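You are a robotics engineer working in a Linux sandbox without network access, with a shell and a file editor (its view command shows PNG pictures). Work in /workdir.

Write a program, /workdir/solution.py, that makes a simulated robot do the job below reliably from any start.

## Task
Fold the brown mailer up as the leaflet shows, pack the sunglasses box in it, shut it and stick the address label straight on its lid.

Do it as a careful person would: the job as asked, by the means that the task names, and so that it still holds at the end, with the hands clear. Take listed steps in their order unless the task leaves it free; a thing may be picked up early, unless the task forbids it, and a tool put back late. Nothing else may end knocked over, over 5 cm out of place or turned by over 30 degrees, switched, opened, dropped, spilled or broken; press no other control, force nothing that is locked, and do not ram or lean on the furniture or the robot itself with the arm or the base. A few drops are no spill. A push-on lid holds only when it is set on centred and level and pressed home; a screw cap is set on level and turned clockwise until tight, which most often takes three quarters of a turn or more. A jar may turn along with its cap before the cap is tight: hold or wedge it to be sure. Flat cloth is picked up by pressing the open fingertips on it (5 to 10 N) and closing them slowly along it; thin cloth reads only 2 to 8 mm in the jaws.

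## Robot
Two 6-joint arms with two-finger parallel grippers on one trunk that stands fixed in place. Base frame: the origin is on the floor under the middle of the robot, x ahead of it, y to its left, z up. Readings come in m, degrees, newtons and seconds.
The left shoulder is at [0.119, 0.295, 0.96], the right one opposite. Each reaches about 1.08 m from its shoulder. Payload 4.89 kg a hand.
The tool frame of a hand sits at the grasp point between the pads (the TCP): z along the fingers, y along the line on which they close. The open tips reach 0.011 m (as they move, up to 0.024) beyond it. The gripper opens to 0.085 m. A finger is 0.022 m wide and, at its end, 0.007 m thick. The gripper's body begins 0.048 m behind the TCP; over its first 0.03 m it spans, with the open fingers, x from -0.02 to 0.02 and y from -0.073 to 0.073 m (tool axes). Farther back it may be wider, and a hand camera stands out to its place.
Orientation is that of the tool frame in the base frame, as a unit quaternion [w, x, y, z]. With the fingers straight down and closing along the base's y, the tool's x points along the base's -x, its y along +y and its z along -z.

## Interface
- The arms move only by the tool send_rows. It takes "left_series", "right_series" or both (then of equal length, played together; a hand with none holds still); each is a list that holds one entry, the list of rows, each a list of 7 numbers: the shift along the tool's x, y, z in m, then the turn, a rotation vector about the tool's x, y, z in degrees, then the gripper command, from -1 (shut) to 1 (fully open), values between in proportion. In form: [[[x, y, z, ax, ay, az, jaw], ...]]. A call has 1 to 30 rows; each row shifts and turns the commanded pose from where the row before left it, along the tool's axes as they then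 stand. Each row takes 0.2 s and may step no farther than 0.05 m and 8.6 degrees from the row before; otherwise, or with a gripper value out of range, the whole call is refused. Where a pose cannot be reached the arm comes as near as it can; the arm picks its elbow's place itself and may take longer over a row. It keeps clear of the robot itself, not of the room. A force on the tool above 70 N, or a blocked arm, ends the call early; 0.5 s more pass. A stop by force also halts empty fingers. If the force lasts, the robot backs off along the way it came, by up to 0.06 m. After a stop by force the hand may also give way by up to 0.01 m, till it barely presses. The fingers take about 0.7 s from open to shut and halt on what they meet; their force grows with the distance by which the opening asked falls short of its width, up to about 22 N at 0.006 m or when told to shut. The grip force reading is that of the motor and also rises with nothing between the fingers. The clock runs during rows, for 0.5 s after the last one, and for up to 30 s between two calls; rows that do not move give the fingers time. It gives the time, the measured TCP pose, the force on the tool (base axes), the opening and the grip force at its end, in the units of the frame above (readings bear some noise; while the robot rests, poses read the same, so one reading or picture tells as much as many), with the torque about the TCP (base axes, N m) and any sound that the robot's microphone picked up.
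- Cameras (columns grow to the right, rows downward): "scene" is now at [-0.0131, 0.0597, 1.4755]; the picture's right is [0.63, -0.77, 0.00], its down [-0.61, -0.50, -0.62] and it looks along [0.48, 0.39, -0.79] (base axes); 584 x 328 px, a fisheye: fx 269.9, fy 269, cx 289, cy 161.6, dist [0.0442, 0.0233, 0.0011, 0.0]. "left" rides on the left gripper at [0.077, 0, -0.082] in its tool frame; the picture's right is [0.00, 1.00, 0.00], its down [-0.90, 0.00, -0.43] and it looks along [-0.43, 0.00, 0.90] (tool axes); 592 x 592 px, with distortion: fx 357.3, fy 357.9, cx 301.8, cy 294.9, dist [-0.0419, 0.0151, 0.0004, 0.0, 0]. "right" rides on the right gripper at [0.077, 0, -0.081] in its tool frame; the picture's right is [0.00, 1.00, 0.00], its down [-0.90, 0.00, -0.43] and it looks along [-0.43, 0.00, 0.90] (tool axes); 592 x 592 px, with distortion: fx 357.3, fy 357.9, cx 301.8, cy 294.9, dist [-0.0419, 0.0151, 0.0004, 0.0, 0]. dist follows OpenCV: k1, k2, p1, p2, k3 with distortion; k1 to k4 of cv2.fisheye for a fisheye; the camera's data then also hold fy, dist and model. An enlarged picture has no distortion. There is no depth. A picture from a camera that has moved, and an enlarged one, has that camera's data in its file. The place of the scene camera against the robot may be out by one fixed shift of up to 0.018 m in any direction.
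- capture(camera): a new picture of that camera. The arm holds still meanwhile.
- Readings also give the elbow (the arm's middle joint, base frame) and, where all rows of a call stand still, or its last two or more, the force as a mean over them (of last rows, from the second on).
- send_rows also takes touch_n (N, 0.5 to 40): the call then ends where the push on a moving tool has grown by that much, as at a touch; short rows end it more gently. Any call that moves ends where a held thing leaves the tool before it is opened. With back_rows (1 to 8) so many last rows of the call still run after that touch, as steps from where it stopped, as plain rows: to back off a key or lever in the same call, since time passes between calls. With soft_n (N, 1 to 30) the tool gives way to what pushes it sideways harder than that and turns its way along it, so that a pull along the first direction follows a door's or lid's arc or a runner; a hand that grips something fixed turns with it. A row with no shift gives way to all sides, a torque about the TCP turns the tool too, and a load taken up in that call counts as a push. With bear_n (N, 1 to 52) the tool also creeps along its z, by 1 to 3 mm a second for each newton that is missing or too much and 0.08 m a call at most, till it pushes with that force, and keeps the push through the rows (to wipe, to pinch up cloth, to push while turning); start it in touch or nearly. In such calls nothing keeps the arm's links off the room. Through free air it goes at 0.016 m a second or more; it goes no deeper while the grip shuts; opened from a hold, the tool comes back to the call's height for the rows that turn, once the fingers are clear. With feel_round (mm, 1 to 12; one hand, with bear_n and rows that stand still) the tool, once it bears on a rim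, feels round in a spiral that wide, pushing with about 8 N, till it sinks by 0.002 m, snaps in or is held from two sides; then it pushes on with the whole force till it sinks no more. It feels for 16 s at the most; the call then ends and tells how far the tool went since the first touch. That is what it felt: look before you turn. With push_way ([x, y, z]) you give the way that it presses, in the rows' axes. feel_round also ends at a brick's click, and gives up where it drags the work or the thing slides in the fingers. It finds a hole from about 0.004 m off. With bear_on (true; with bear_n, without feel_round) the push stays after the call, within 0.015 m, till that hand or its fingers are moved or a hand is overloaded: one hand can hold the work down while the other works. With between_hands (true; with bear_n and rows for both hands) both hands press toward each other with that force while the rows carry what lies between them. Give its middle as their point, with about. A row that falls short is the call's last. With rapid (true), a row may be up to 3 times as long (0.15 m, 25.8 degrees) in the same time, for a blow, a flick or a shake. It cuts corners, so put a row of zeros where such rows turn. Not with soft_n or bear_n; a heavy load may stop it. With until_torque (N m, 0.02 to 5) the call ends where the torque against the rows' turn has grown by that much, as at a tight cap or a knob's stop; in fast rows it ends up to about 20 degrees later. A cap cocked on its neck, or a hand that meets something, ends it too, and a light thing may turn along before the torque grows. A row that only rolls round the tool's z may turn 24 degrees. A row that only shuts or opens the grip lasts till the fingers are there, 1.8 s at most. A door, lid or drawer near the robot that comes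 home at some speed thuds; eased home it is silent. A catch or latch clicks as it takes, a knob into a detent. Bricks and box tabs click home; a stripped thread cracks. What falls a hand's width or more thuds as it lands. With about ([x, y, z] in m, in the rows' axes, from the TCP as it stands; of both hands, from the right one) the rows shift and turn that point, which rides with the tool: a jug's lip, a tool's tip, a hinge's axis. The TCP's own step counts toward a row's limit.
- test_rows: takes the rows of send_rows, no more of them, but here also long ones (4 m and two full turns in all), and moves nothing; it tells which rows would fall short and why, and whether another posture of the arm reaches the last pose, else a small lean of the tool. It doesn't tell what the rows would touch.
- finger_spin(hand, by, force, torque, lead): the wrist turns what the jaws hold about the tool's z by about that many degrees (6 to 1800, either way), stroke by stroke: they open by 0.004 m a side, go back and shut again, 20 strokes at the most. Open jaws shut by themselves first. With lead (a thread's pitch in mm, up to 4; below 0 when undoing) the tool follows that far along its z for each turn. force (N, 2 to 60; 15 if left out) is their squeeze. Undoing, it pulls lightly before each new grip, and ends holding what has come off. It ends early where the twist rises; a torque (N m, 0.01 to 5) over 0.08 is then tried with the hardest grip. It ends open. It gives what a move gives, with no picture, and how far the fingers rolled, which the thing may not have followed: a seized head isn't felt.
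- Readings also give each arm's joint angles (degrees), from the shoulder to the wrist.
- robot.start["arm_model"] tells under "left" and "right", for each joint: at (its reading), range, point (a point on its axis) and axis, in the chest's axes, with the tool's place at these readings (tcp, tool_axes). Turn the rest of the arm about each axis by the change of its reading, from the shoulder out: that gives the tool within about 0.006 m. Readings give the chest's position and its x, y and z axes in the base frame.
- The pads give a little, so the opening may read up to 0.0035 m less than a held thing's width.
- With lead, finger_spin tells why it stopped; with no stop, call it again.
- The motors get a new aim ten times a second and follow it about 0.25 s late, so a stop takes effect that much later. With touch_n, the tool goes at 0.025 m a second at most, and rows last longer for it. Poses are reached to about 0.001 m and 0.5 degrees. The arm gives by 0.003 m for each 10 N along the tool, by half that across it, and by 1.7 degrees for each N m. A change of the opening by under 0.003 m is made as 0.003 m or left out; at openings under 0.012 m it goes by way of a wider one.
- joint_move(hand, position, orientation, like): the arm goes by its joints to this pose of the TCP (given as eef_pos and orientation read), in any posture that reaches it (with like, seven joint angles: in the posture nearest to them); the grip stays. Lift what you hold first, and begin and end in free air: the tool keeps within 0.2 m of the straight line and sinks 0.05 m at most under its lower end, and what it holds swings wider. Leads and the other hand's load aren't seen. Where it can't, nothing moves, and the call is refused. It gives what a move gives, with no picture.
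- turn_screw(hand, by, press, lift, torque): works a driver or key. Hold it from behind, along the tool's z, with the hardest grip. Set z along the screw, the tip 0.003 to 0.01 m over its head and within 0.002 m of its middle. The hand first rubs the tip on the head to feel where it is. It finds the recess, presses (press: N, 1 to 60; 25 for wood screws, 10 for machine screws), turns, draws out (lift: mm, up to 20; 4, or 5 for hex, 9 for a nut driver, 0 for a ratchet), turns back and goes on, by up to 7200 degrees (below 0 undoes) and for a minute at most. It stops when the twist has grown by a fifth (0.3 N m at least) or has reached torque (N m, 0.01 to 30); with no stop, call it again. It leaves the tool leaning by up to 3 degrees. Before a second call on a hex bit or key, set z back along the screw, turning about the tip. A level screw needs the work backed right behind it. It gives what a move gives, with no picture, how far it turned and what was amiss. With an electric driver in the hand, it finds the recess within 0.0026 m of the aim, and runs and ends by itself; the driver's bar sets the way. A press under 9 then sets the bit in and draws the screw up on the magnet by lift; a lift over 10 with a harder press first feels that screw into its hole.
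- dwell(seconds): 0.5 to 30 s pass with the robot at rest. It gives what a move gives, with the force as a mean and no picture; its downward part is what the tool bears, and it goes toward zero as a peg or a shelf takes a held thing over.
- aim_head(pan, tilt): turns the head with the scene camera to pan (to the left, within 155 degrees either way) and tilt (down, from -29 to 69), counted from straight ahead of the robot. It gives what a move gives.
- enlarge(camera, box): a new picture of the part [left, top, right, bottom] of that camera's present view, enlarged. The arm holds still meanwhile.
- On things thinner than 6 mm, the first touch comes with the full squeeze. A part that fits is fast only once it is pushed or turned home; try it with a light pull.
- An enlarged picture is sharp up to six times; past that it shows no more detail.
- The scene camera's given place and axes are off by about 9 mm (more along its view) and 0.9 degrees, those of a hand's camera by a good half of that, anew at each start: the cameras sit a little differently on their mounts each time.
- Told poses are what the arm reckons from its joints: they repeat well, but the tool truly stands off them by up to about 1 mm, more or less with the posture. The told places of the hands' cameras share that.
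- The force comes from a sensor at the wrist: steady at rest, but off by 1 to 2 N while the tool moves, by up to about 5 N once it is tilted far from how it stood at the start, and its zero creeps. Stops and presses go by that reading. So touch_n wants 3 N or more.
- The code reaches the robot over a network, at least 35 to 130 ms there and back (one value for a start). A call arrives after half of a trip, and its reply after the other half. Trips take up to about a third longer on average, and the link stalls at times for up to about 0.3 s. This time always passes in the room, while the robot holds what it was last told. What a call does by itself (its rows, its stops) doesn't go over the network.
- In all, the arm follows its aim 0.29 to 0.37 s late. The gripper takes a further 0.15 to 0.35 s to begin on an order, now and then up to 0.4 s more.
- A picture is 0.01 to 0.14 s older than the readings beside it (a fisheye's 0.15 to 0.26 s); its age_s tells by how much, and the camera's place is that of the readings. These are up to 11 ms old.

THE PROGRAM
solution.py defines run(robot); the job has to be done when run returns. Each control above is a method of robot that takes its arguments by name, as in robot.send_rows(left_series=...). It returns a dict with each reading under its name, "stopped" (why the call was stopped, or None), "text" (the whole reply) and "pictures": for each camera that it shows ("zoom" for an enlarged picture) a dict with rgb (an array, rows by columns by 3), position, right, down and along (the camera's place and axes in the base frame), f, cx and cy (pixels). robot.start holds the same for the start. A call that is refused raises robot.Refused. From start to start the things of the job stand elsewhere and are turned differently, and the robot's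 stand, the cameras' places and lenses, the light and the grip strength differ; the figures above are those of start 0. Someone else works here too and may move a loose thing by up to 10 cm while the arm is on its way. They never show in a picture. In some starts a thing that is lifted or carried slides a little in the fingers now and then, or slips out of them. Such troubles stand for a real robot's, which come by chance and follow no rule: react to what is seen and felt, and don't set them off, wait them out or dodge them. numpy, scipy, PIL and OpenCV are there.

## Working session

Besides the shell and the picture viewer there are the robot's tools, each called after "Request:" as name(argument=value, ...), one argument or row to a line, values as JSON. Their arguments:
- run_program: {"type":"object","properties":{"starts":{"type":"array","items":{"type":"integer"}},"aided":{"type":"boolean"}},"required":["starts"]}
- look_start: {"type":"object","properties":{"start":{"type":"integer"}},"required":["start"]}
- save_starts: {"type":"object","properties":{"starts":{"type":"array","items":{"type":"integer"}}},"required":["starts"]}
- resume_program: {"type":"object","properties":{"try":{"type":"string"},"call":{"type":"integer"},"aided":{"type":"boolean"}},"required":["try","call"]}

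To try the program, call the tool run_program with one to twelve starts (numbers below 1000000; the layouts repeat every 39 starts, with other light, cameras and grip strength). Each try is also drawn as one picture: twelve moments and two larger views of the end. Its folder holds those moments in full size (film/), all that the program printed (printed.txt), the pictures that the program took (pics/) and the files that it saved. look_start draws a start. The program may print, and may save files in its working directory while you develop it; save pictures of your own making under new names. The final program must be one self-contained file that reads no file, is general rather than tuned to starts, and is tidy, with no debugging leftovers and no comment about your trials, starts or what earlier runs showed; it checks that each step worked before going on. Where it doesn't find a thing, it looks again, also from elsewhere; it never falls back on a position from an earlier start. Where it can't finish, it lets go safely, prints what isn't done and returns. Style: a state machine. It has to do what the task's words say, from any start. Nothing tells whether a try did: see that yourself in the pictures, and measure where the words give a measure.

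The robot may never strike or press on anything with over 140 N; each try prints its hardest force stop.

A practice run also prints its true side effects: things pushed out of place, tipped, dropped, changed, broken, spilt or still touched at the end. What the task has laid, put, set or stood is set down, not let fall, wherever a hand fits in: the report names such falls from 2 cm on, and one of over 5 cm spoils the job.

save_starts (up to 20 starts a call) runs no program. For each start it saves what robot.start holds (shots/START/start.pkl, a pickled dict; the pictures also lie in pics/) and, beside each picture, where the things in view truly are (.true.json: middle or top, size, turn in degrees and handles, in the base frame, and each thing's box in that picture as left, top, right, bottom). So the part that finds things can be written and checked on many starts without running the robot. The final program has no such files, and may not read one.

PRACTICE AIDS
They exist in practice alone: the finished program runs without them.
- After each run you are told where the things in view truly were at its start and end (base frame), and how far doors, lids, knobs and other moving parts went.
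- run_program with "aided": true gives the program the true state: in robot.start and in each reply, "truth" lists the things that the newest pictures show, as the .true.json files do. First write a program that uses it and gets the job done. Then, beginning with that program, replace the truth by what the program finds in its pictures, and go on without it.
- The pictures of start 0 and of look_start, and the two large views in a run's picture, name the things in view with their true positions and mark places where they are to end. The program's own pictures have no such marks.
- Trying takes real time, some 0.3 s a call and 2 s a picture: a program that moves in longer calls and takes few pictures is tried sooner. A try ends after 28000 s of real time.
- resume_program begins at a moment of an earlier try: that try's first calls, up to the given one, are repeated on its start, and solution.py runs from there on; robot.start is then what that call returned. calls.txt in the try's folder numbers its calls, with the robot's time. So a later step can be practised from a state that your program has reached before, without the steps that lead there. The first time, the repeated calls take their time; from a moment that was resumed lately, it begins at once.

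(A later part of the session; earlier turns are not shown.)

Request:
run_program(
  starts=[61,66],
  aided=true,
)

```text
start 61: the program ran to its end; ended at 60 s after 38 calls; force stops 0; side effects: po label is still touched; picture: runs/049_start61/film.png
truly, at the start (base frame, m): brown mailer middle [0.728, 0.382, 0.741], turned 55.0 degrees; sunglasses box middle [0.817, 0.091, 0.758], turned -127.0 degrees; brown mailer inside top [0.725, 0.384, 0.743], turned 55.0 degrees; address label middle [0.919, 0.263, 0.815], turned -45.0 degrees; brown mailer left lid wing middle [0.518, 0.396, 0.741], turned to 0.0 degrees (shut 90.0, open 0.0); brown mailer lid middle [0.582, 0.486, 0.741], turned to -0.0 degrees (shut 90.0, open 0.0); brown mailer tuck flap middle [0.512, 0.535, 0.741], turned to -0.0 degrees (shut 90.0, open 0.0); brown mailer left back ear middle [0.586, 0.334, 0.741], turned to 0.0 degrees (shut 90.0, open 0.0); brown mailer back wall middle [0.654, 0.434, 0.741], turned to -0.0 degrees (shut 90.0, open 0.0); ear grip middle [0.403, 0.605, 0.764], turned -45.0 degrees; brown mailer right lid wing middle [0.645, 0.576, 0.741], turned to 0.0 degrees (shut 90.0, open 0.0); side shield middle [0.455, 0.657, 0.772], turned -45.0 degrees; brow pad middle [0.354, 0.556, 0.754], turned -45.0 degrees; left sport temple middle [0.507, 0.717, 0.816], turned -45.0 degrees; brown mailer left inner wall middle [0.613, 0.219, 0.741], turned to 0.0 degrees (shut 90.0, open 0.0); brown mailer left outer wall middle [0.653, 0.276, 0.741], turned to -0.0 degrees (shut 90.0, open 0.0)
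truly, at the end (base frame, m): brown mailer middle [0.728, 0.382, 0.741], turned 55.0 degrees; sunglasses box middle [0.817, 0.091, 0.758], turned -127.0 degrees; brown mailer inside top [0.725, 0.384, 0.743], turned 55.0 degrees; address label middle [0.923, 0.267, 0.904], turned -45.0 degrees; label feeder middle [0.943, 0.286, 0.777], turned -45.0 degrees; brown mailer front wall middle [0.802, 0.33, 0.741], turned to 0.0 degrees (shut 90.0, open 0.0); brown mailer right front ear middle [0.871, 0.429, 0.741], turned to -0.0 degrees (shut 90.0, open 0.0); brown mailer left front ear middle [0.731, 0.231, 0.741], turned to -0.0 degrees (shut 90.0, open 0.0); brown mailer right outer wall middle [0.803, 0.488, 0.741], turned to -0.0 degrees (shut 90.0, open 0.0); brown mailer right wall top middle [0.824, 0.516, 0.741], turned to 0.0 degrees (shut 90.0, open 0.0); brown mailer left outer wall middle [0.653, 0.276, 0.741], turned to -0.0 degrees (shut 90.0, open 0.0); brown mailer right inner wall middle [0.843, 0.544, 0.741], turned to 0.0 degrees (shut 90.0, open 0.0); brown mailer left wall top middle [0.633, 0.247, 0.741], turned to 0.0 degrees (shut 90.0, open 0.0); brown mailer back wall middle [0.654, 0.434, 0.741], turned to -0.0 degrees (shut 90.0, open 0.0); brown mailer left inner wall middle [0.613, 0.219, 0.741], turned to 0.0 degrees (shut 90.0, open 0.0); brown mailer right back ear middle [0.726, 0.532, 0.741], turned to 0.0 degrees (shut 90.0, open 0.0)
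truly, parts that move: brown mailer left lid wing turns from 90 (shut) to 0 (open) degrees: 0 at the start, 0 to 0 on the way, 0 at the end; brown mailer lid turns from 90 (shut) to 0 (open) degrees: -0 at the start, -0 to -0 on the way, -0 at the end; brown mailer tuck flap turns from 90 (shut) to 0 (open) degrees: -0 at the start, -0 to -0 on the way, -0 at the end; brown mailer left back ear turns from 90 (shut) to 0 (open) degrees: 0 at the start, 0 to 0 on the way, 0 at the end; brown mailer back wall turns from 90 (shut) to 0 (open) degrees: -0 at the start, -0 to -0 on the way, -0 at the end; brown mailer right lid wing turns from 90 (shut) to 0 (open) degrees: 0 at the start, 0 to 0 on the way, 0 at the end; brown mailer left inner wall turns from 90 (shut) to 0 (open) degrees: 0 at the start, 0 to 0 on the way, 0 at the end; brown mailer left outer wall turns from 90 (shut) to 0 (open) degrees: -0 at the start, -0 to -0 on the way, -0 at the end
0 survey; 20 make_room; 20 peel_label; 38 stick_label;

start 66: the program ran to its end; ended at 65 s after 38 calls; force stops 0; side effects: po label is still touched; picture: runs/049_start66/film.png
truly, at the start (base frame, m): brown mailer middle [0.634, 0.308, 0.741], turned -26.0 degrees; sunglasses box middle [0.79, 0.082, 0.758], turned -60.0 degrees; brown mailer inside top [0.635, 0.312, 0.743], turned -26.0 degrees; address label middle [0.907, 0.358, 0.815], turned -13.0 degrees; brown mailer left inner wall middle [0.455, 0.396, 0.741], turned to 0.0 degrees (shut 90.0, open 0.0); brown mailer left wall top middle [0.486, 0.381, 0.741], turned to 0.0 degrees (shut 90.0, open 0.0); brown mailer left outer wall middle [0.517, 0.366, 0.741], turned to -0.0 degrees (shut 90.0, open 0.0); brow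 pad middle [0.354, 0.556, 0.754], turned -45.0 degrees; ear grip middle [0.403, 0.605, 0.764], turned -45.0 degrees; brown mailer left back ear middle [0.565, 0.442, 0.741], turned to 0.0 degrees (shut 90.0, open 0.0); brown mailer left front ear middle [0.485, 0.282, 0.741], turned to -0.0 degrees (shut 90.0, open 0.0); side shield middle [0.455, 0.657, 0.772], turned -45.0 degrees; brown mailer left lid wing middle [0.615, 0.518, 0.741], turned to 0.0 degrees (shut 90.0, open 0.0); brow pad middle [0.293, 0.617, 0.754], turned -45.0 degrees; ear grip middle [0.342, 0.666, 0.764], turned -45.0 degrees; left sport temple middle [0.507, 0.717, 0.816], turned -45.0 degrees
truly, at the end (base frame, m): brown mailer middle [0.634, 0.308, 0.741], turned -26.0 degrees; sunglasses box middle [0.79, 0.082, 0.758], turned -60.0 degrees; brown mailer inside top [0.635, 0.312, 0.743], turned -26.0 degrees; address label middle [0.909, 0.362, 0.909], turned -14.0 degrees; label feeder middle [0.915, 0.39, 0.777], turned -13.0 degrees; brown mailer right lid wing middle [0.812, 0.42, 0.741], turned to 0.0 degrees (shut 90.0, open 0.0); brown mailer right back ear middle [0.782, 0.334, 0.741], turned to 0.0 degrees (shut 90.0, open 0.0); brown mailer right wall top middle [0.781, 0.235, 0.741], turned to 0.0 degrees (shut 90.0, open 0.0); brown mailer right inner wall middle [0.812, 0.22, 0.741], turned to 0.0 degrees (shut 90.0, open 0.0); brown mailer right outer wall middle [0.75, 0.25, 0.741], turned to -0.0 degrees (shut 90.0, open 0.0); brown mailer lid middle [0.713, 0.469, 0.741], turned to -0.0 degrees (shut 90.0, open 0.0); brown mailer back wall middle [0.674, 0.389, 0.741], turned to -0.0 degrees (shut 90.0, open 0.0); brown mailer tuck flap middle [0.751, 0.545, 0.741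], turned to -0.0 degrees (shut 90.0, open 0.0); brown mailer right front ear middle [0.703, 0.174, 0.741], turned to -0.0 degrees (shut 90.0, open 0.0); mailer leaflet middle [0.91, 0.693, 0.873], turned -45.0 degrees; brown mailer left lid wing middle [0.615, 0.518, 0.741], turned to 0.0 degrees (shut 90.0, open 0.0)
truly, parts that move: brown mailer left inner wall turns from 90 (shut) to 0 (open) degrees: 0 at the start, 0 to 0 on the way, 0 at the end; brown mailer left wall top turns from 90 (shut) to 0 (open) degrees: 0 at the start, 0 to 0 on the way, 0 at the end; brown mailer left outer wall turns from 90 (shut) to 0 (open) degrees: -0 at the start, -0 to -0 on the way, -0 at the end; brown mailer left back ear turns from 90 (shut) to 0 (open) degrees: 0 at the start, 0 to 0 on the way, 0 at the end; brown mailer left front ear turns from 90 (shut) to 0 (open) degrees: -0 at the start, -0 to -0 on the way, -0 at the end; brown mailer left lid wing turns from 90 (shut) to 0 (open) degrees: 0 at the start, 0 to 0 on the way, 0 at the end; brown mailer back wall turns from 90 (shut) to 0 (open) degrees: -0 at the start, -0 to -0 on the way, -0 at the end; brown mailer lid turns from 90 (shut) to 0 (open) degrees: -0 at the start, -0 to -0 on the way, -0 at the end
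0 survey; 20 make_room; 20 peel_label; 38 stick_label;
```

```bash
cd /workdir && for r in 049_start61 049_start66; do echo $r; grep -E "peel_label|SEE feeder" runs/$r/log.txt | grep -v ===== | tail -10 | sed 's/peel_label:[0-9]*<work:[0-9]* //' | cut -c1-110; done
```

```text
049_start61
29 SEE feeder [-134 287 0] err 2.4 -1.8 0.3 cpu0.2 | 
30 t40 l 4 tip [-36 -26 77] F [-1 0 -0] w46.4  
31 t45 l 13 tip [-35 -22 81] F [-1 -0 4] w0.4  L=[-136 289 85 0]
32 t49 l 16 tip [-35 -14 84] F [1 6 3] w0.4  L=[-136 289 92 0]
33 t50 l 3 tip [-35 -18 84] F [-1 -4 4] w0.4  
34 t52 l 4 tip [-35 -18 85] F [0 -4 -2] w0.4  
35 t53 l 4 tip [-35 -17 88] F [0 -5 -2] w0.4  
36 t55 l 5 tip [-35 -17 94] F [-0 -4 -0] w0.4  L=[-136 289 94 0]
37 t56 l 5 tip [-35 -16 98] F [1 -5 -0] w0.4  L=[-136 289 95 0]
38 t60 l 15 tip [-35 3 197] F [0 -0 -0] w0.4  L=[-136 294 164 0]
049_start66
29 SEE feeder [-206 347 31] err 2.3 -2.2 -0.8 cpu0.2 | 
30 t42 l 4 tip [-35 -28 79] F [-1 0 0] w47.3  
31 t47 l 13 tip [-35 -25 83] F [-2 2 2] w0.4  L=[-209 351 85 32]
32 t53 l 28 tip [-36 -14 87] F [-1 5 2] w0.4  L=[-208 357 92 32]
33 t54 l 3 tip [-36 -18 87] F [-1 -4 2] w0.4  
34 t56 l 5 tip [-35 -18 89] F [0 -3 -1] w0.4  
35 t58 l 4 tip [-36 -17 93] F [-1 -4 -1] w0.4  L=[-208 357 93 31]
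36 t60 l 5 tip [-35 -17 97] F [-2 -4 0] w0.4  L=[-208 357 95 31]
37 t61 l 4 tip [-35 -14 102] F [-1 0 -0] w0.4  L=[-209 359 97 31]
38 t65 l 15 tip [-35 2 202] F [-1 1 -0] w0.4  L=[-210 352 169 31]
```

```bash
cd /workdir && wc -l src/*.py && ls
```

```text
  184 src/a_geometry.py
  238 src/b_hand.py
  467 src/c_vision.py
  953 src/d_job.py
 1842 total
__pycache__
dev
pics
runs
shots
solution.py
src
start0
```

```bash
cd /workdir && cat src/d_job.py | sed -n 1,520p
```

```text
# ---------------------------------------------------------------- paths of the fingers

def pushing(crease, flat, upright, radius, angles, pose):
    """Waypoints that push a flap round its crease; it points along flat at 0 degrees and along upright at 90."""
    waypoints = []
    for angle in angles:
        now = pose(angle) if callable(pose) else pose
        along, face = flat * cosd(angle) + upright * sind(angle), upright * cosd(angle) - flat * sind(angle)
        depth = CARD / 2 + abs(face @ tool_axes(now)[:, :2]) @ (11, 7)
        waypoints.append((crease + along * radius - face * depth, now))
    return waypoints


def raising(crease, flat, size, overlap, angles, pose):
    """Waypoints that carry a flap's free edge on the fingers' side, then push with their tips once it is steeper."""
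    waypoints = []
    for angle in angles:
        now = pose(angle) if callable(pose) else pose
        across, closing, forward = tool_axes(now).T
        along, face = flat * cosd(angle) + UP * sind(angle), UP * cosd(angle) - flat * sind(angle)
        if forward @ face < 0:
            edge = crease + along * size - face * (CARD / 2 + 7 * abs(closing @ face))
            waypoints.append((edge - 11 * np.sign(across @ face) * across + forward * overlap, now))
        else:
            waypoints += pushing(crease, flat, UP, size - overlap, [angle], now)
    return waypoints


def sloping(angle):
    """The way along a sheet that rises toward the front at this angle."""
    return np.array([0, -cosd(angle), sind(angle)])


def label_pose(slope, skew):
    """Jaws that hold such a sheet by its faces, the wrist swung to the left in its plane by skew."""
    forward = sind(skew) * U - cosd(skew) * sloping(slope)
    across = cosd(skew) * U + sind(skew) * sloping(slope)
    return attitude_of(np.c_[across, np.cross(forward, across), forward], 0)


def astride_tuck(lid, tuck, reach):
    """A point on the outside of the lid near its front edge, and one on the outside of the tuck flap."""
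    def along(angle):
        return np.array([0, -sind(angle), cosd(angle)])

    corner = np.array([0, 59, 64.2]) + 114.9 * along(lid)
    return (corner - 30 * along(lid) + CARD / 2 * along(lid - 90),
            corner + reach * along(lid + tuck) + CARD / 2 * along(lid + tuck - 90))


# ---------------------------------------------------------------- the job

# Working places in the bench frame, whose origin is the table's front right corner.
OVERHANG_PLACE = (-464, 35)
SIDE_PLACE = (-485, 101)
PACKING_PLACE = (-444, 165)
PICKING_ZONES = {'left': ((-215, 55), (-160, 95)), 'right': ((-225, 55), (-215, 95))}
BLANK_ROOM = -217

FIRST_STATE = 'survey'
STAGING = {**dict.fromkeys(('lift_back', 'raise_back', 'raise_front'), 'align'),
           **dict.fromkeys(('fold_ears', 'raise_side', 'roll_side', 'crease_tuck', 'fold_wing'), 'present_side'),
           **dict.fromkeys(('fetch_box', 'shut'), 'face_front')}
TASKS = (('folding the mailer', 'fetch_box'), ('packing the sunglasses box', 'shut'), ('shutting the mailer', 'peel_label'),
         ('sticking the label on', 'done'))
VIEWPOINTS = ((-85, 470), (0, 520), (85, 470))
SQUARE_ENOUGH = 3
RAISED = 13
LONGEST_SLIDE = 130
UPRIGHT = 86
BOX_GRIP = 52
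GRIP_DEPTH = 14
LABEL_PLACE = np.array([15.0, 1.5, 65.0])
PINCH_SIDEWAYS = -35.0


class Job:
    """The state machine.  Each state is a method that does one step, checks it and names the next state.

    A state that meets trouble leads to recover, from there to the state that lays the mailer ready, and back.
    """

    def __init__(self, robot):
        self.rig = Rig(robot)
        self.eyes = Eyes(self.rig)
        self.near = self.far = self.bench = self.free = None
        self.mailer = self.station = self.box = self.feeder = None
        self.folds = dict.fromkeys(CREASES, 0)
        self.step, self.side = FIRST_STATE, 0
        self.pinch = self.load = self.skew = None

    def work(self):
        state, visits = FIRST_STATE, Counter()
        while state != 'done':
            visits[state, self.side] += 1
            if visits[state, self.side] > (8 if state == 'recover' else 5):
                return self.give_up(visits)
            if state != 'recover' and state not in STAGING.values():
                self.step = state
            try:
                state = getattr(self, state)()
            except (Trouble, self.rig.robot.Refused) as trouble:
                print(f'{state}: {trouble}')
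                state = 'recover'
        print('The mailer is folded, packed, shut and labelled.')

    def staged(self, step):
        """Go on to a step by way of the state that lays the mailer ready for it."""
        self.step = step
        return STAGING.get(step, step)

    # -- trouble

    def free_hands(self):
        """Let go of the mailer and back away from it; the sunglasses box or the label stays in the hand."""
        self.pinch = None
        if self.load == 'box' and self.near.width < BOX_GRIP + 0.7:
            self.load = None
        for hand in (self.far, self.near):
            hand.lead_with()
            hand.resync()
            hand.carrying = False
            if hand.tip[2] < 250:
                if (hand.width > 1 or not hand.pinning) and not (self.load and hand is self.near):
                    hand.grip(min(FULL_GAP, hand.gap + 14), wait=0.4)
                hand.withdraw(200)

    def recover(self):
        """Free the hands, find the things again and take the interrupted step up anew."""
        if self.step == 'survey':
            for hand in self.rig.hands:
                hand.resync()
                hand.fly((self.rig.frame.into(hand.shoulder + (340, 0, 80)), attitude(hand.pose[0] - self.rig.frame.yaw)))
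            return 'survey'
        self.free_hands()
        self.stand_off()
        if self.load:
            return 'pack' if self.load == 'box' else 'stick_label'
        side = self.side
        doubtful = {'lift_back': ['back'], 'raise_back': ['back'], 'raise_front': ['back', 'front'], 'shut': ['lid', 'tuck'],
                    'crease_tuck': ['tuck'], 'fold_wing': [('wing', side)],
                    'raise_side': [('outer', side), ('top', side)], 'roll_side': [('outer', side), ('top', side), ('inner', side)]}
        self.seek(self.mailer.centre, lambda: self.measure(*doubtful.get(self.step, ())))
        if self.step in ('make_room', 'fetch_box', 'pick_box', 'pack'):
            if self.step == 'pack' and self.packed():
                return self.staged('shut')
            self.box = self.seek(self.box.centre, lambda: self.eyes.find_box(self.eyes.around(self.bench.out(WORK_AREA)), self.bench))
            return self.staged('make_room' if self.step == 'make_room' else 'fetch_box')
        if self.step in ('peel_label', 'stick_label'):
            self.feeder = self.seek(self.feeder.centre, lambda: self.eyes.feeder(self.feeder))
            return 'peel_label'
        if self.step == 'lift_back' and self.folds['back'] > RAISED:
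            return self.staged('raise_back')
        if self.step == 'roll_side' and self.folds['top', side] < 20:
            return self.staged('raise_side')
        return self.staged(self.step)

    def give_up(self, visits):
        reached = {state for state, _ in visits}
        print('Not done:', ', '.join(task for task, following in TASKS if following not in reached))
        if self.bench is None:
            return
        try:
            self.free_hands()
            if self.load == 'box':
                hand, self.rig.frame = self.near, self.bench
                place = np.array([*PICKING_ZONES[hand.name][0], 0])
                hand.fly(hand.above(280), (place + UP * 280, attitude(hand.easiest(0, 180))), (place + UP * 60,))
                hand.feel((place + UP * 5,))
                hand.grip(FULL_GAP, wait=0.6)
                hand.withdraw(200)
        except (Trouble, self.rig.robot.Refused) as trouble:
            print(f'The hands could not be cleared: {trouble}')

    # -- looking

    def place_mailer(self, frame):
        self.mailer = self.rig.frame = frame

    def measure(self, *doubtful):
        """Measure the mailer's place and creases afresh; tell how far off it was."""
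        names = [hand.name for hand in self.rig.hands if not hand.pinning] + ['scene']
        frame, self.folds = self.eyes.mailer(self.mailer, self.folds, doubtful, names)
        distance, turn = self.mailer.offset(frame)
        self.place_mailer(frame)
        return distance + 3 * turn

    def look(self, *doubtful):
        """Measure in the middle of a step, which cannot go on if the mailer has moved far."""
        if self.measure(*doubtful) > 30:
            raise Trouble('the mailer has moved')

    def displaced(self):
        distance, turn = self.mailer.offset(self.station)
        return distance > 22 or turn > 7

    def hover(self, hand, *waypoints, anywhere=False):
        """Fly to a place over the mailer and look from there, following it if it has been moved."""
        for _ in range(4):
            hand.fly(*waypoints)
            still = self.measure() < 15
            if not anywhere and self.displaced():
                break
            if still:
                return
            waypoints = hand.above(self.height() + 20), (at_height(waypoints[-1][0], self.height() + 20),), waypoints[-1]
        raise Trouble('the mailer has been moved')

    def height(self):
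        """A height at which the fingertips pass over all of the mailer and the things beside it."""
        return max(130, mailer_plates(self.folds)[..., 2].max() + 20)

    def hold_down(self, hand, place, pose, force=30):
        hand.lead_with()
        self.hover(hand, (place + wristward(pose) * 130, pose, 0))
        hand.pin(place, pose, force=force)
        self.look()

    def stand_off(self):
        """Take the far hand out of the way, to where it sees the mailer; only the left one has room to swing out."""
        hand, self.rig.frame, target = self.far, self.mailer, UP * 40
        if self.bench:
            target = self.mailer.into(self.bench.out((*SIDE_PLACE, 40)))
        toward = bearing(self.mailer.into(hand.shoulder) - target) - (24 if hand.side < 0 else 0)
        hand.fly(hand.above(200), hand.sighting(target, 660, attitude(toward, 40, toward)), step=45)

    def sight(self, place, swing, distance):
        """Bring the near hand's camera over a place in the base frame."""
        hand, target = self.near, self.rig.frame.into(place)
        home = bearing(self.rig.frame.into(hand.shoulder) - target)
        hand.fly(hand.above(300), hand.sighting(target, distance, attitude(home + swing, 8, home)), step=45)

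    def seek(self, place, find):
        """Look at a place from one side after another, keeping clear of the wall, until a thing is found."""
        x, y, _ = self.bench.into(place)
        for swing, distance in VIEWPOINTS[1:] + VIEWPOINTS[:1]:
            self.sight(self.bench.out((min(x, -340), max(y, 100), 40)), swing, distance)
            try:
                return find()
            except Lost as lost:
                print(f'{lost}; looking again')
        raise Trouble('looking from other sides did not help')

    def survey(self):
        """Find the blank, calibrate the cameras on it, then find the table's corner and the other things."""
        self.place_mailer(self.eyes.find_blank())
        self.near, self.far = sorted(self.rig.hands, key=lambda hand: length(hand.shoulder - self.mailer.centre))
        self.stand_off()
        blank, views = self.mailer.out(BLANK), []
        for viewpoint in VIEWPOINTS:
            self.sight(self.mailer.out(V * 70), *viewpoint)
            views += self.eyes.around(blank, 300, (self.near.name, 'scene'))
        views += self.eyes.around(blank, 200, [self.far.name])
        self.place_mailer(self.eyes.calibrate(views, self.mailer))
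        self.bench = bench = self.eyes.bench(views, self.mailer)

        def find_things():
            fresh = self.eyes.around(bench.out(WORK_AREA), 50)
            views.extend(fresh)
            return self.eyes.find_box(fresh, bench), self.eyes.find_feeder(fresh, bench)

        self.box, self.feeder = self.seek(bench.centre, find_things)
        known = [*self.mailer.out(BLANK[:, 0]), self.box.out(BOX[0, 0] * 1.15), self.feeder.out(FEEDER_BERTH)]
        self.free = FreeMap(bench, views, known)
        self.stand_off()
        return 'make_room'

    # -- laying the blank ready

    def over_box(self, waypoint):
        """Fly to a waypoint that depends on the box's top and look; tell whether the box is where it was thought."""
        hand, self.rig.frame = self.near, self.bench
        hand.lead_with()
        place, pose, gap = waypoint(self.box_top())
        past_mailer = at_height(0.3 * hand.tip + 0.7 * place, max(place[2], self.height() + 20))
        hand.fly(hand.above(self.height() + 20), (past_mailer, pose, gap), (place,))
        before, self.box = self.box, self.eyes.box(self.box)
        return before.offset(self.box)[0] < 12

    def box_top(self):
        return self.bench.into(self.box.out(UP * BOX_SIZE[2]))

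    def shove_box(self, shift):
        """Slide the sunglasses box over the table under a fingertip, unless it is found to have been moved."""
        hand = self.near
        pose = last_pose = attitude(300, 33, 205) if hand.side > 0 else attitude(240, 20, 225)
        if hand.side < 0 and self.folds['back'] > RAISED:
            pose, last_pose = attitude(240, 12, 225), attitude(240)
        if self.over_box(lambda top: (top + wristward(pose) * max(200, self.height()), pose, 0)):
            hand.land(self.box_top(), pose, height=30, force=4)
            hand.press(9)
            hand.press(9, (hand.tip + at_height(shift, 0) * 1.1, last_pose), step=8)
            hand.withdraw(235)
            self.box = self.eyes.box(Frame(self.box.centre + self.bench.axes @ at_height(shift, 0), self.box.yaw))

    def make_room(self):
        """Get the sunglasses box out of the blank's way."""
        left, front, _ = self.bench.into(self.box.out(BOX[0, 0])).min(axis=0)
        if left > BLANK_ROOM - 5:
            return self.staged('lift_back')
        self.shove_box((BLANK_ROOM + 12 - left, max(0, 24 - front)))
        return 'make_room'

    def align(self):
        """Turn and slide the blank until its front wall sticks out over the table's edge."""
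        self.station = goal = self.bench.moved(*OVERHANG_PLACE)
        self.rig.frame, raised = self.mailer, self.folds['back'] > RAISED
        for _ in range(30):
            distance, turn = self.mailer.offset(goal)
            if distance < 6 and turn < SQUARE_ENOUGH:
                return self.step
            if raised:
                turn, place = wrap(goal.yaw - self.mailer.yaw) * (distance < 20 and turn >= SQUARE_ENOUGH), goal.centre
            else:
                turn, place = next_move(self.mailer, goal, self.free, self.box, self.feeder, self.near.shoulder)
            if turn:
                self.turn_blank(turn, raised)
            else:
                self.slide_blank(place, raised)
            self.measure()
        raise Trouble('the blank does not come to lie at the table\'s edge')

    def over_blank(self, spot, pose):
        """Bring the near hand over a spot; tell whether the blank is still where it was."""
        hand, before = self.near, self.mailer
        hand.lead_with()
        over = spot + wristward(pose) * self.height()
        self.hover(hand, hand.above(self.height()), (over, pose, 0), anywhere=True)
        return before.offset(self.mailer)[0] < 15

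    def slide_blank(self, place, raised):
        """Drag the blank under a fingertip, which slips on it by about a sixth of the way."""
        hand, spot = self.near, np.array([0, 20 if raised else 35, CARD])
        pose = attitude(270, 23, 270 + 38 * hand.side) if raised else attitude(hand.pose[0] - self.mailer.yaw)
        if self.over_blank(spot, pose):
            way = at_height(self.mailer.into(place), 0)
            way /= np.ceil(length(way) / LONGEST_SLIDE)
            hand.land(spot, pose, height=65 if raised else 25)
            hand.press(15)
            hand.press(15, (hand.tip + way * (1.2 + 4 / length(way)),), step=8)
            hand.withdraw()
            self.place_mailer(self.mailer.moved(*way[:2]))

    def turn_blank(self, turn, raised):
        """Push the tuck flap sideways or, once that is off the table, the right side flap."""
        hand, way = self.near, np.sign(turn)
        if raised:
            spot, aside, pivot = np.array([215, -way * 65, 0.5]), -way * 15 * V, np.array([-45, 20, 0])
            camera, lean = 0, 0
        else:
            spot, aside, pivot = np.array([way * 94, 256, 2.0]), way * 15 * U, BLANK_PIVOT
            camera, lean = hand.easiest(turn / 2, turn / 2 + 180) - turn / 2, 15
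        if self.over_blank(spot + aside, attitude(camera, lean, 270)):
            hand.fly((spot + aside + UP * 12,))
            swing = [(pivot + turned(UP * angle) @ (spot - pivot), attitude(camera + angle, lean, 270 + angle))
                     for angle in arc(0, turn, step=3)]
            hand.move((spot + aside,), *swing, step=8)
            clear = swing[-1][0] + turned(UP * turn) @ aside / 2
            hand.fly((clear,), (clear + UP * 150,))
            self.place_mailer(self.mailer.swung(pivot, turn))

    # -- front and back walls

    def lift_back(self):
        """Tip the blank over the table's edge, get a finger under the tuck flap and break the back crease."""
        hand, helper, side = self.near, self.far, self.near.side
        outward = 90 - 55 * side
        pose, way = attitude(outward + 180, 49 - 3 * side, outward), heading(outward)
        helper_pose, seesaw = attitude(270, 25, 270 - 45 * side), np.array([-25 * side, -85, CARD])

        def lifting(*angles):
            return raising(np.array([80 * side, 59, CARD / 2]), V, 217, 20, arc(*angles, step=6), pose)

        under = at_height(lifting(9, 9)[0][0] - way * 4, 11)
        hand.lead_with()
        helper.lead_with()
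        hand.fly(hand.above(150), (under + way * 30 + UP * 120, pose, 0))
        self.hover(helper, (seesaw + wristward(helper_pose) * 150, helper_pose, 0))
        hand.fly((under + way * 30 + UP * 120,), (under + way * 40,))
        helper.fly((seesaw + UP * 15,))
        self.look()
        helper.move((seesaw - UP * 13,), step=4, wait=0.4)
        hand.move((under,), step=12)
        helper.move((seesaw + UP * 7,), step=2)
        helper.fly((seesaw + UP * 30,))
        helper.pin(np.array([0, 25, CARD]), helper_pose, height=35)
        hand.move(*lifting(9, 68), step=15, wait=0.4)
        hand.fly(*lifting(68, 18), step=25)
        hand.fly((hand.tip + way * 40,))
        helper.withdraw(100)
        self.folds['back'] = 24
        self.look('back')
        if self.folds['back'] < RAISED:
            raise Trouble('the back wall did not come up')
        return 'raise_back'

    def raise_back(self):
        """Fold the back wall far over, so that it springs back to upright."""
        hand, helper, side = self.near, self.far, self.near.side
        crease = np.array([30 * side, 59, CARD / 2])

        def pose(angle):
            return attitude(270, np.interp(angle, (30, 70), (20, 14)), np.interp(angle, (60, 120), (90, 90 - 50 * side)))

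        def by_tuck(*angles):
            return raising(crease, V, 237, 22, arc(*angles, step=6), pose)

        def by_wall(radius, *angles):
            return pushing(crease, V, UP, radius, arc(*angles), pose)

        self.hold_down(helper, np.array([-203 * side, 0, CARD]), attitude(270, 16, 270 - 48 * side))
        start = min(self.folds['back'] - 12, 70)
        place, first_pose = by_tuck(start, start)[0]
        hand.lead_with()
        if hand.tip[1] < 200:
            hand.fly(hand.above(280), (at_height(place + V * 60, 280), first_pose, 0), (place + V * 60,))
        else:
            hand.fly((hand.tip + V * 30,))
        hand.fly((place + V * 10, first_pose))
        for _ in range(3):
            hand.move(*by_tuck(start, 125), *by_wall(120, 135, 135), *by_wall(48, 135, 135), step=20, wait=0.4)
            for _ in range(2):
                hand.move(*by_wall(48, 135, 166), step=6, wait=8)
                hand.move(*by_wall(48, 166, 125), step=10)
            start = 66
            hand.move(*by_wall(215, 125, 125), *by_tuck(125, start), step=25, wait=0.6)
            self.folds.update({'back': 96, ('back ear', -1): -40, ('back ear', 1): -40})
            self.look('back')
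            if self.folds['back'] >= UPRIGHT:
                break
        before_lid = min(0, 237 * cosd(self.folds['back']) + 25)
        hand.fly((hand.tip + (0, 15, 70),), ((side * 30, 100, 290),), ((side * 30, before_lid, 275), attitude(270, 10, 270)))
        if self.folds['back'] > UPRIGHT + 3:
            hand.move(((side * 30, before_lid, 215),), ((side * 30, 58, 215),), step=15, wait=0.6)
            hand.fly(((side * 30, -15, 215),), ((side * 60, -20, 275),))
            self.folds['back'] = 88
        helper.withdraw()
        self.look('back')
        if not UPRIGHT - 6 < self.folds['back'] < UPRIGHT + 7:
            raise Trouble('the back wall does not stay upright')
        return 'raise_front'

    def raise_front(self):
        hand, helper, side = self.far, self.near, self.near.side
        outward = 270 - 16 * side

        def pose(angle):
            return attitude(outward + 180, np.interp(angle, (20, 80), (32, 40)), outward)

        def folding(*angles):
            return raising(np.array([-45 * side, -59, CARD / 2]), -V, 63, 16, arc(*angles, step=10), pose)

        start = np.clip(self.folds['front'] - 12, 0, 55)
        under = folding(start, start)[0][0] - UP * 8
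        hand.lead_with()
        hand.fly((under + (-60 * side, -40, 170), pose(start), 0))
        self.hold_down(helper, np.array([65 * side, 33, CARD]), attitude(270, 23, 270 + 38 * side), force=38)
        hand.fly((under + (0, -25, 60),), (under - V * 25,), (under,))
        hand.move(*folding(start, 137), step=10, wait=8)
        hand.move(*folding(137, 100, 137), step=10, wait=8)
        hand.move(*folding(137, 55), step=12, wait=0.6)
        hand.fly((hand.tip + (0, -40, 100),))
        helper.withdraw()
        self.folds['front'] = 78
        self.look('front')
        self.stand_off()
        if self.folds['front'] < 66:
            raise Trouble('the front wall does not stay up')
        self.side = -side
        return self.staged('fold_ears')

    # -- holding and turning the mailer

    def take_hold(self):
        """Pinch the front wall with the near hand, away from the side that is to be worked on."""
        hand = self.near
        spot, pose = np.array([-self.side * 48, -59, 29.0]), sided(self.side, 0, 14, 0)
        beside, free = spot + self.side * 8 * U, max(self.folds['inner', side] for side in SIDES) < 80
        hand.lead_with()
        self.hover(hand, hand.above(150), (beside + (0, -45, 110), pose, 44 if free else 32), anywhere=True)
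        hand.fly((beside + (0, -6, 52),))
        self.look()
        astride = beside - V * (11 if free else 2)
        if hand.feel((astride + UP * 42,), (astride,), force=8):
            raise Trouble('the fingers met the front wall from above')
        hand.move((beside, pose, 14), (spot,), grip=6, wait=0.4)
        hand.grip(0)
        if not 1.2 < hand.width < 6:
            raise Trouble('the front wall is not between the fingers')
        self.pinch, self.folds['front'] = pose, 90
        if self.mailer.offset(self.station)[0] > 22:
            self.carry(Frame(self.station.centre, self.mailer.yaw))

    def let_go(self):
        hand, spot = self.near, self.near.tip
        hand.move((spot + UP,))
        hand.grip(14, wait=0.4)
        self.pinch = None
        hand.fly((spot + (self.side * 8, 0, 1),), (spot + (self.side * 8, -2, 1), None, 28), (spot + (self.side * 8, -4, 52),),
                 (spot + (self.side * 8, -45, 110),), grip=7)

    def carry(self, goal, way=0, detour=0):
        """Slide the held mailer to a new frame, turning it the given way round."""
        hand, start = self.near, self.mailer
        spot, pose, camera = hand.tip, self.pinch, hand.pose[0]
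        turn = wrap(goal.yaw - start.yaw)
        turn += 360 * way if turn * way < -30 else 0
        waypoints = []
        for part in np.linspace(0, 1, 25)[1:]:
            swing = turned(UP * turn * part)
            aside = self.bench.axes @ U * detour * np.sin(np.pi * part ** 2) * (abs(turn) > 90)
            centre = start.into(start.centre + (goal.centre - start.centre) * part ** 2 + aside)
            waypoints.append((centre + swing @ spot, np.r_[pose[0] + turn * part, swing[:2, :2] @ pose[1:]]))
        hand.carrying = True
        try:
            hand.move(*waypoints, step=20, turn=6)
        finally:
            hand.carrying, turn = False, hand.pose[0] - camera
            self.place_mailer(start.moved(*(hand.tip - turned(UP * turn) @ spot)[:2], turn))
```

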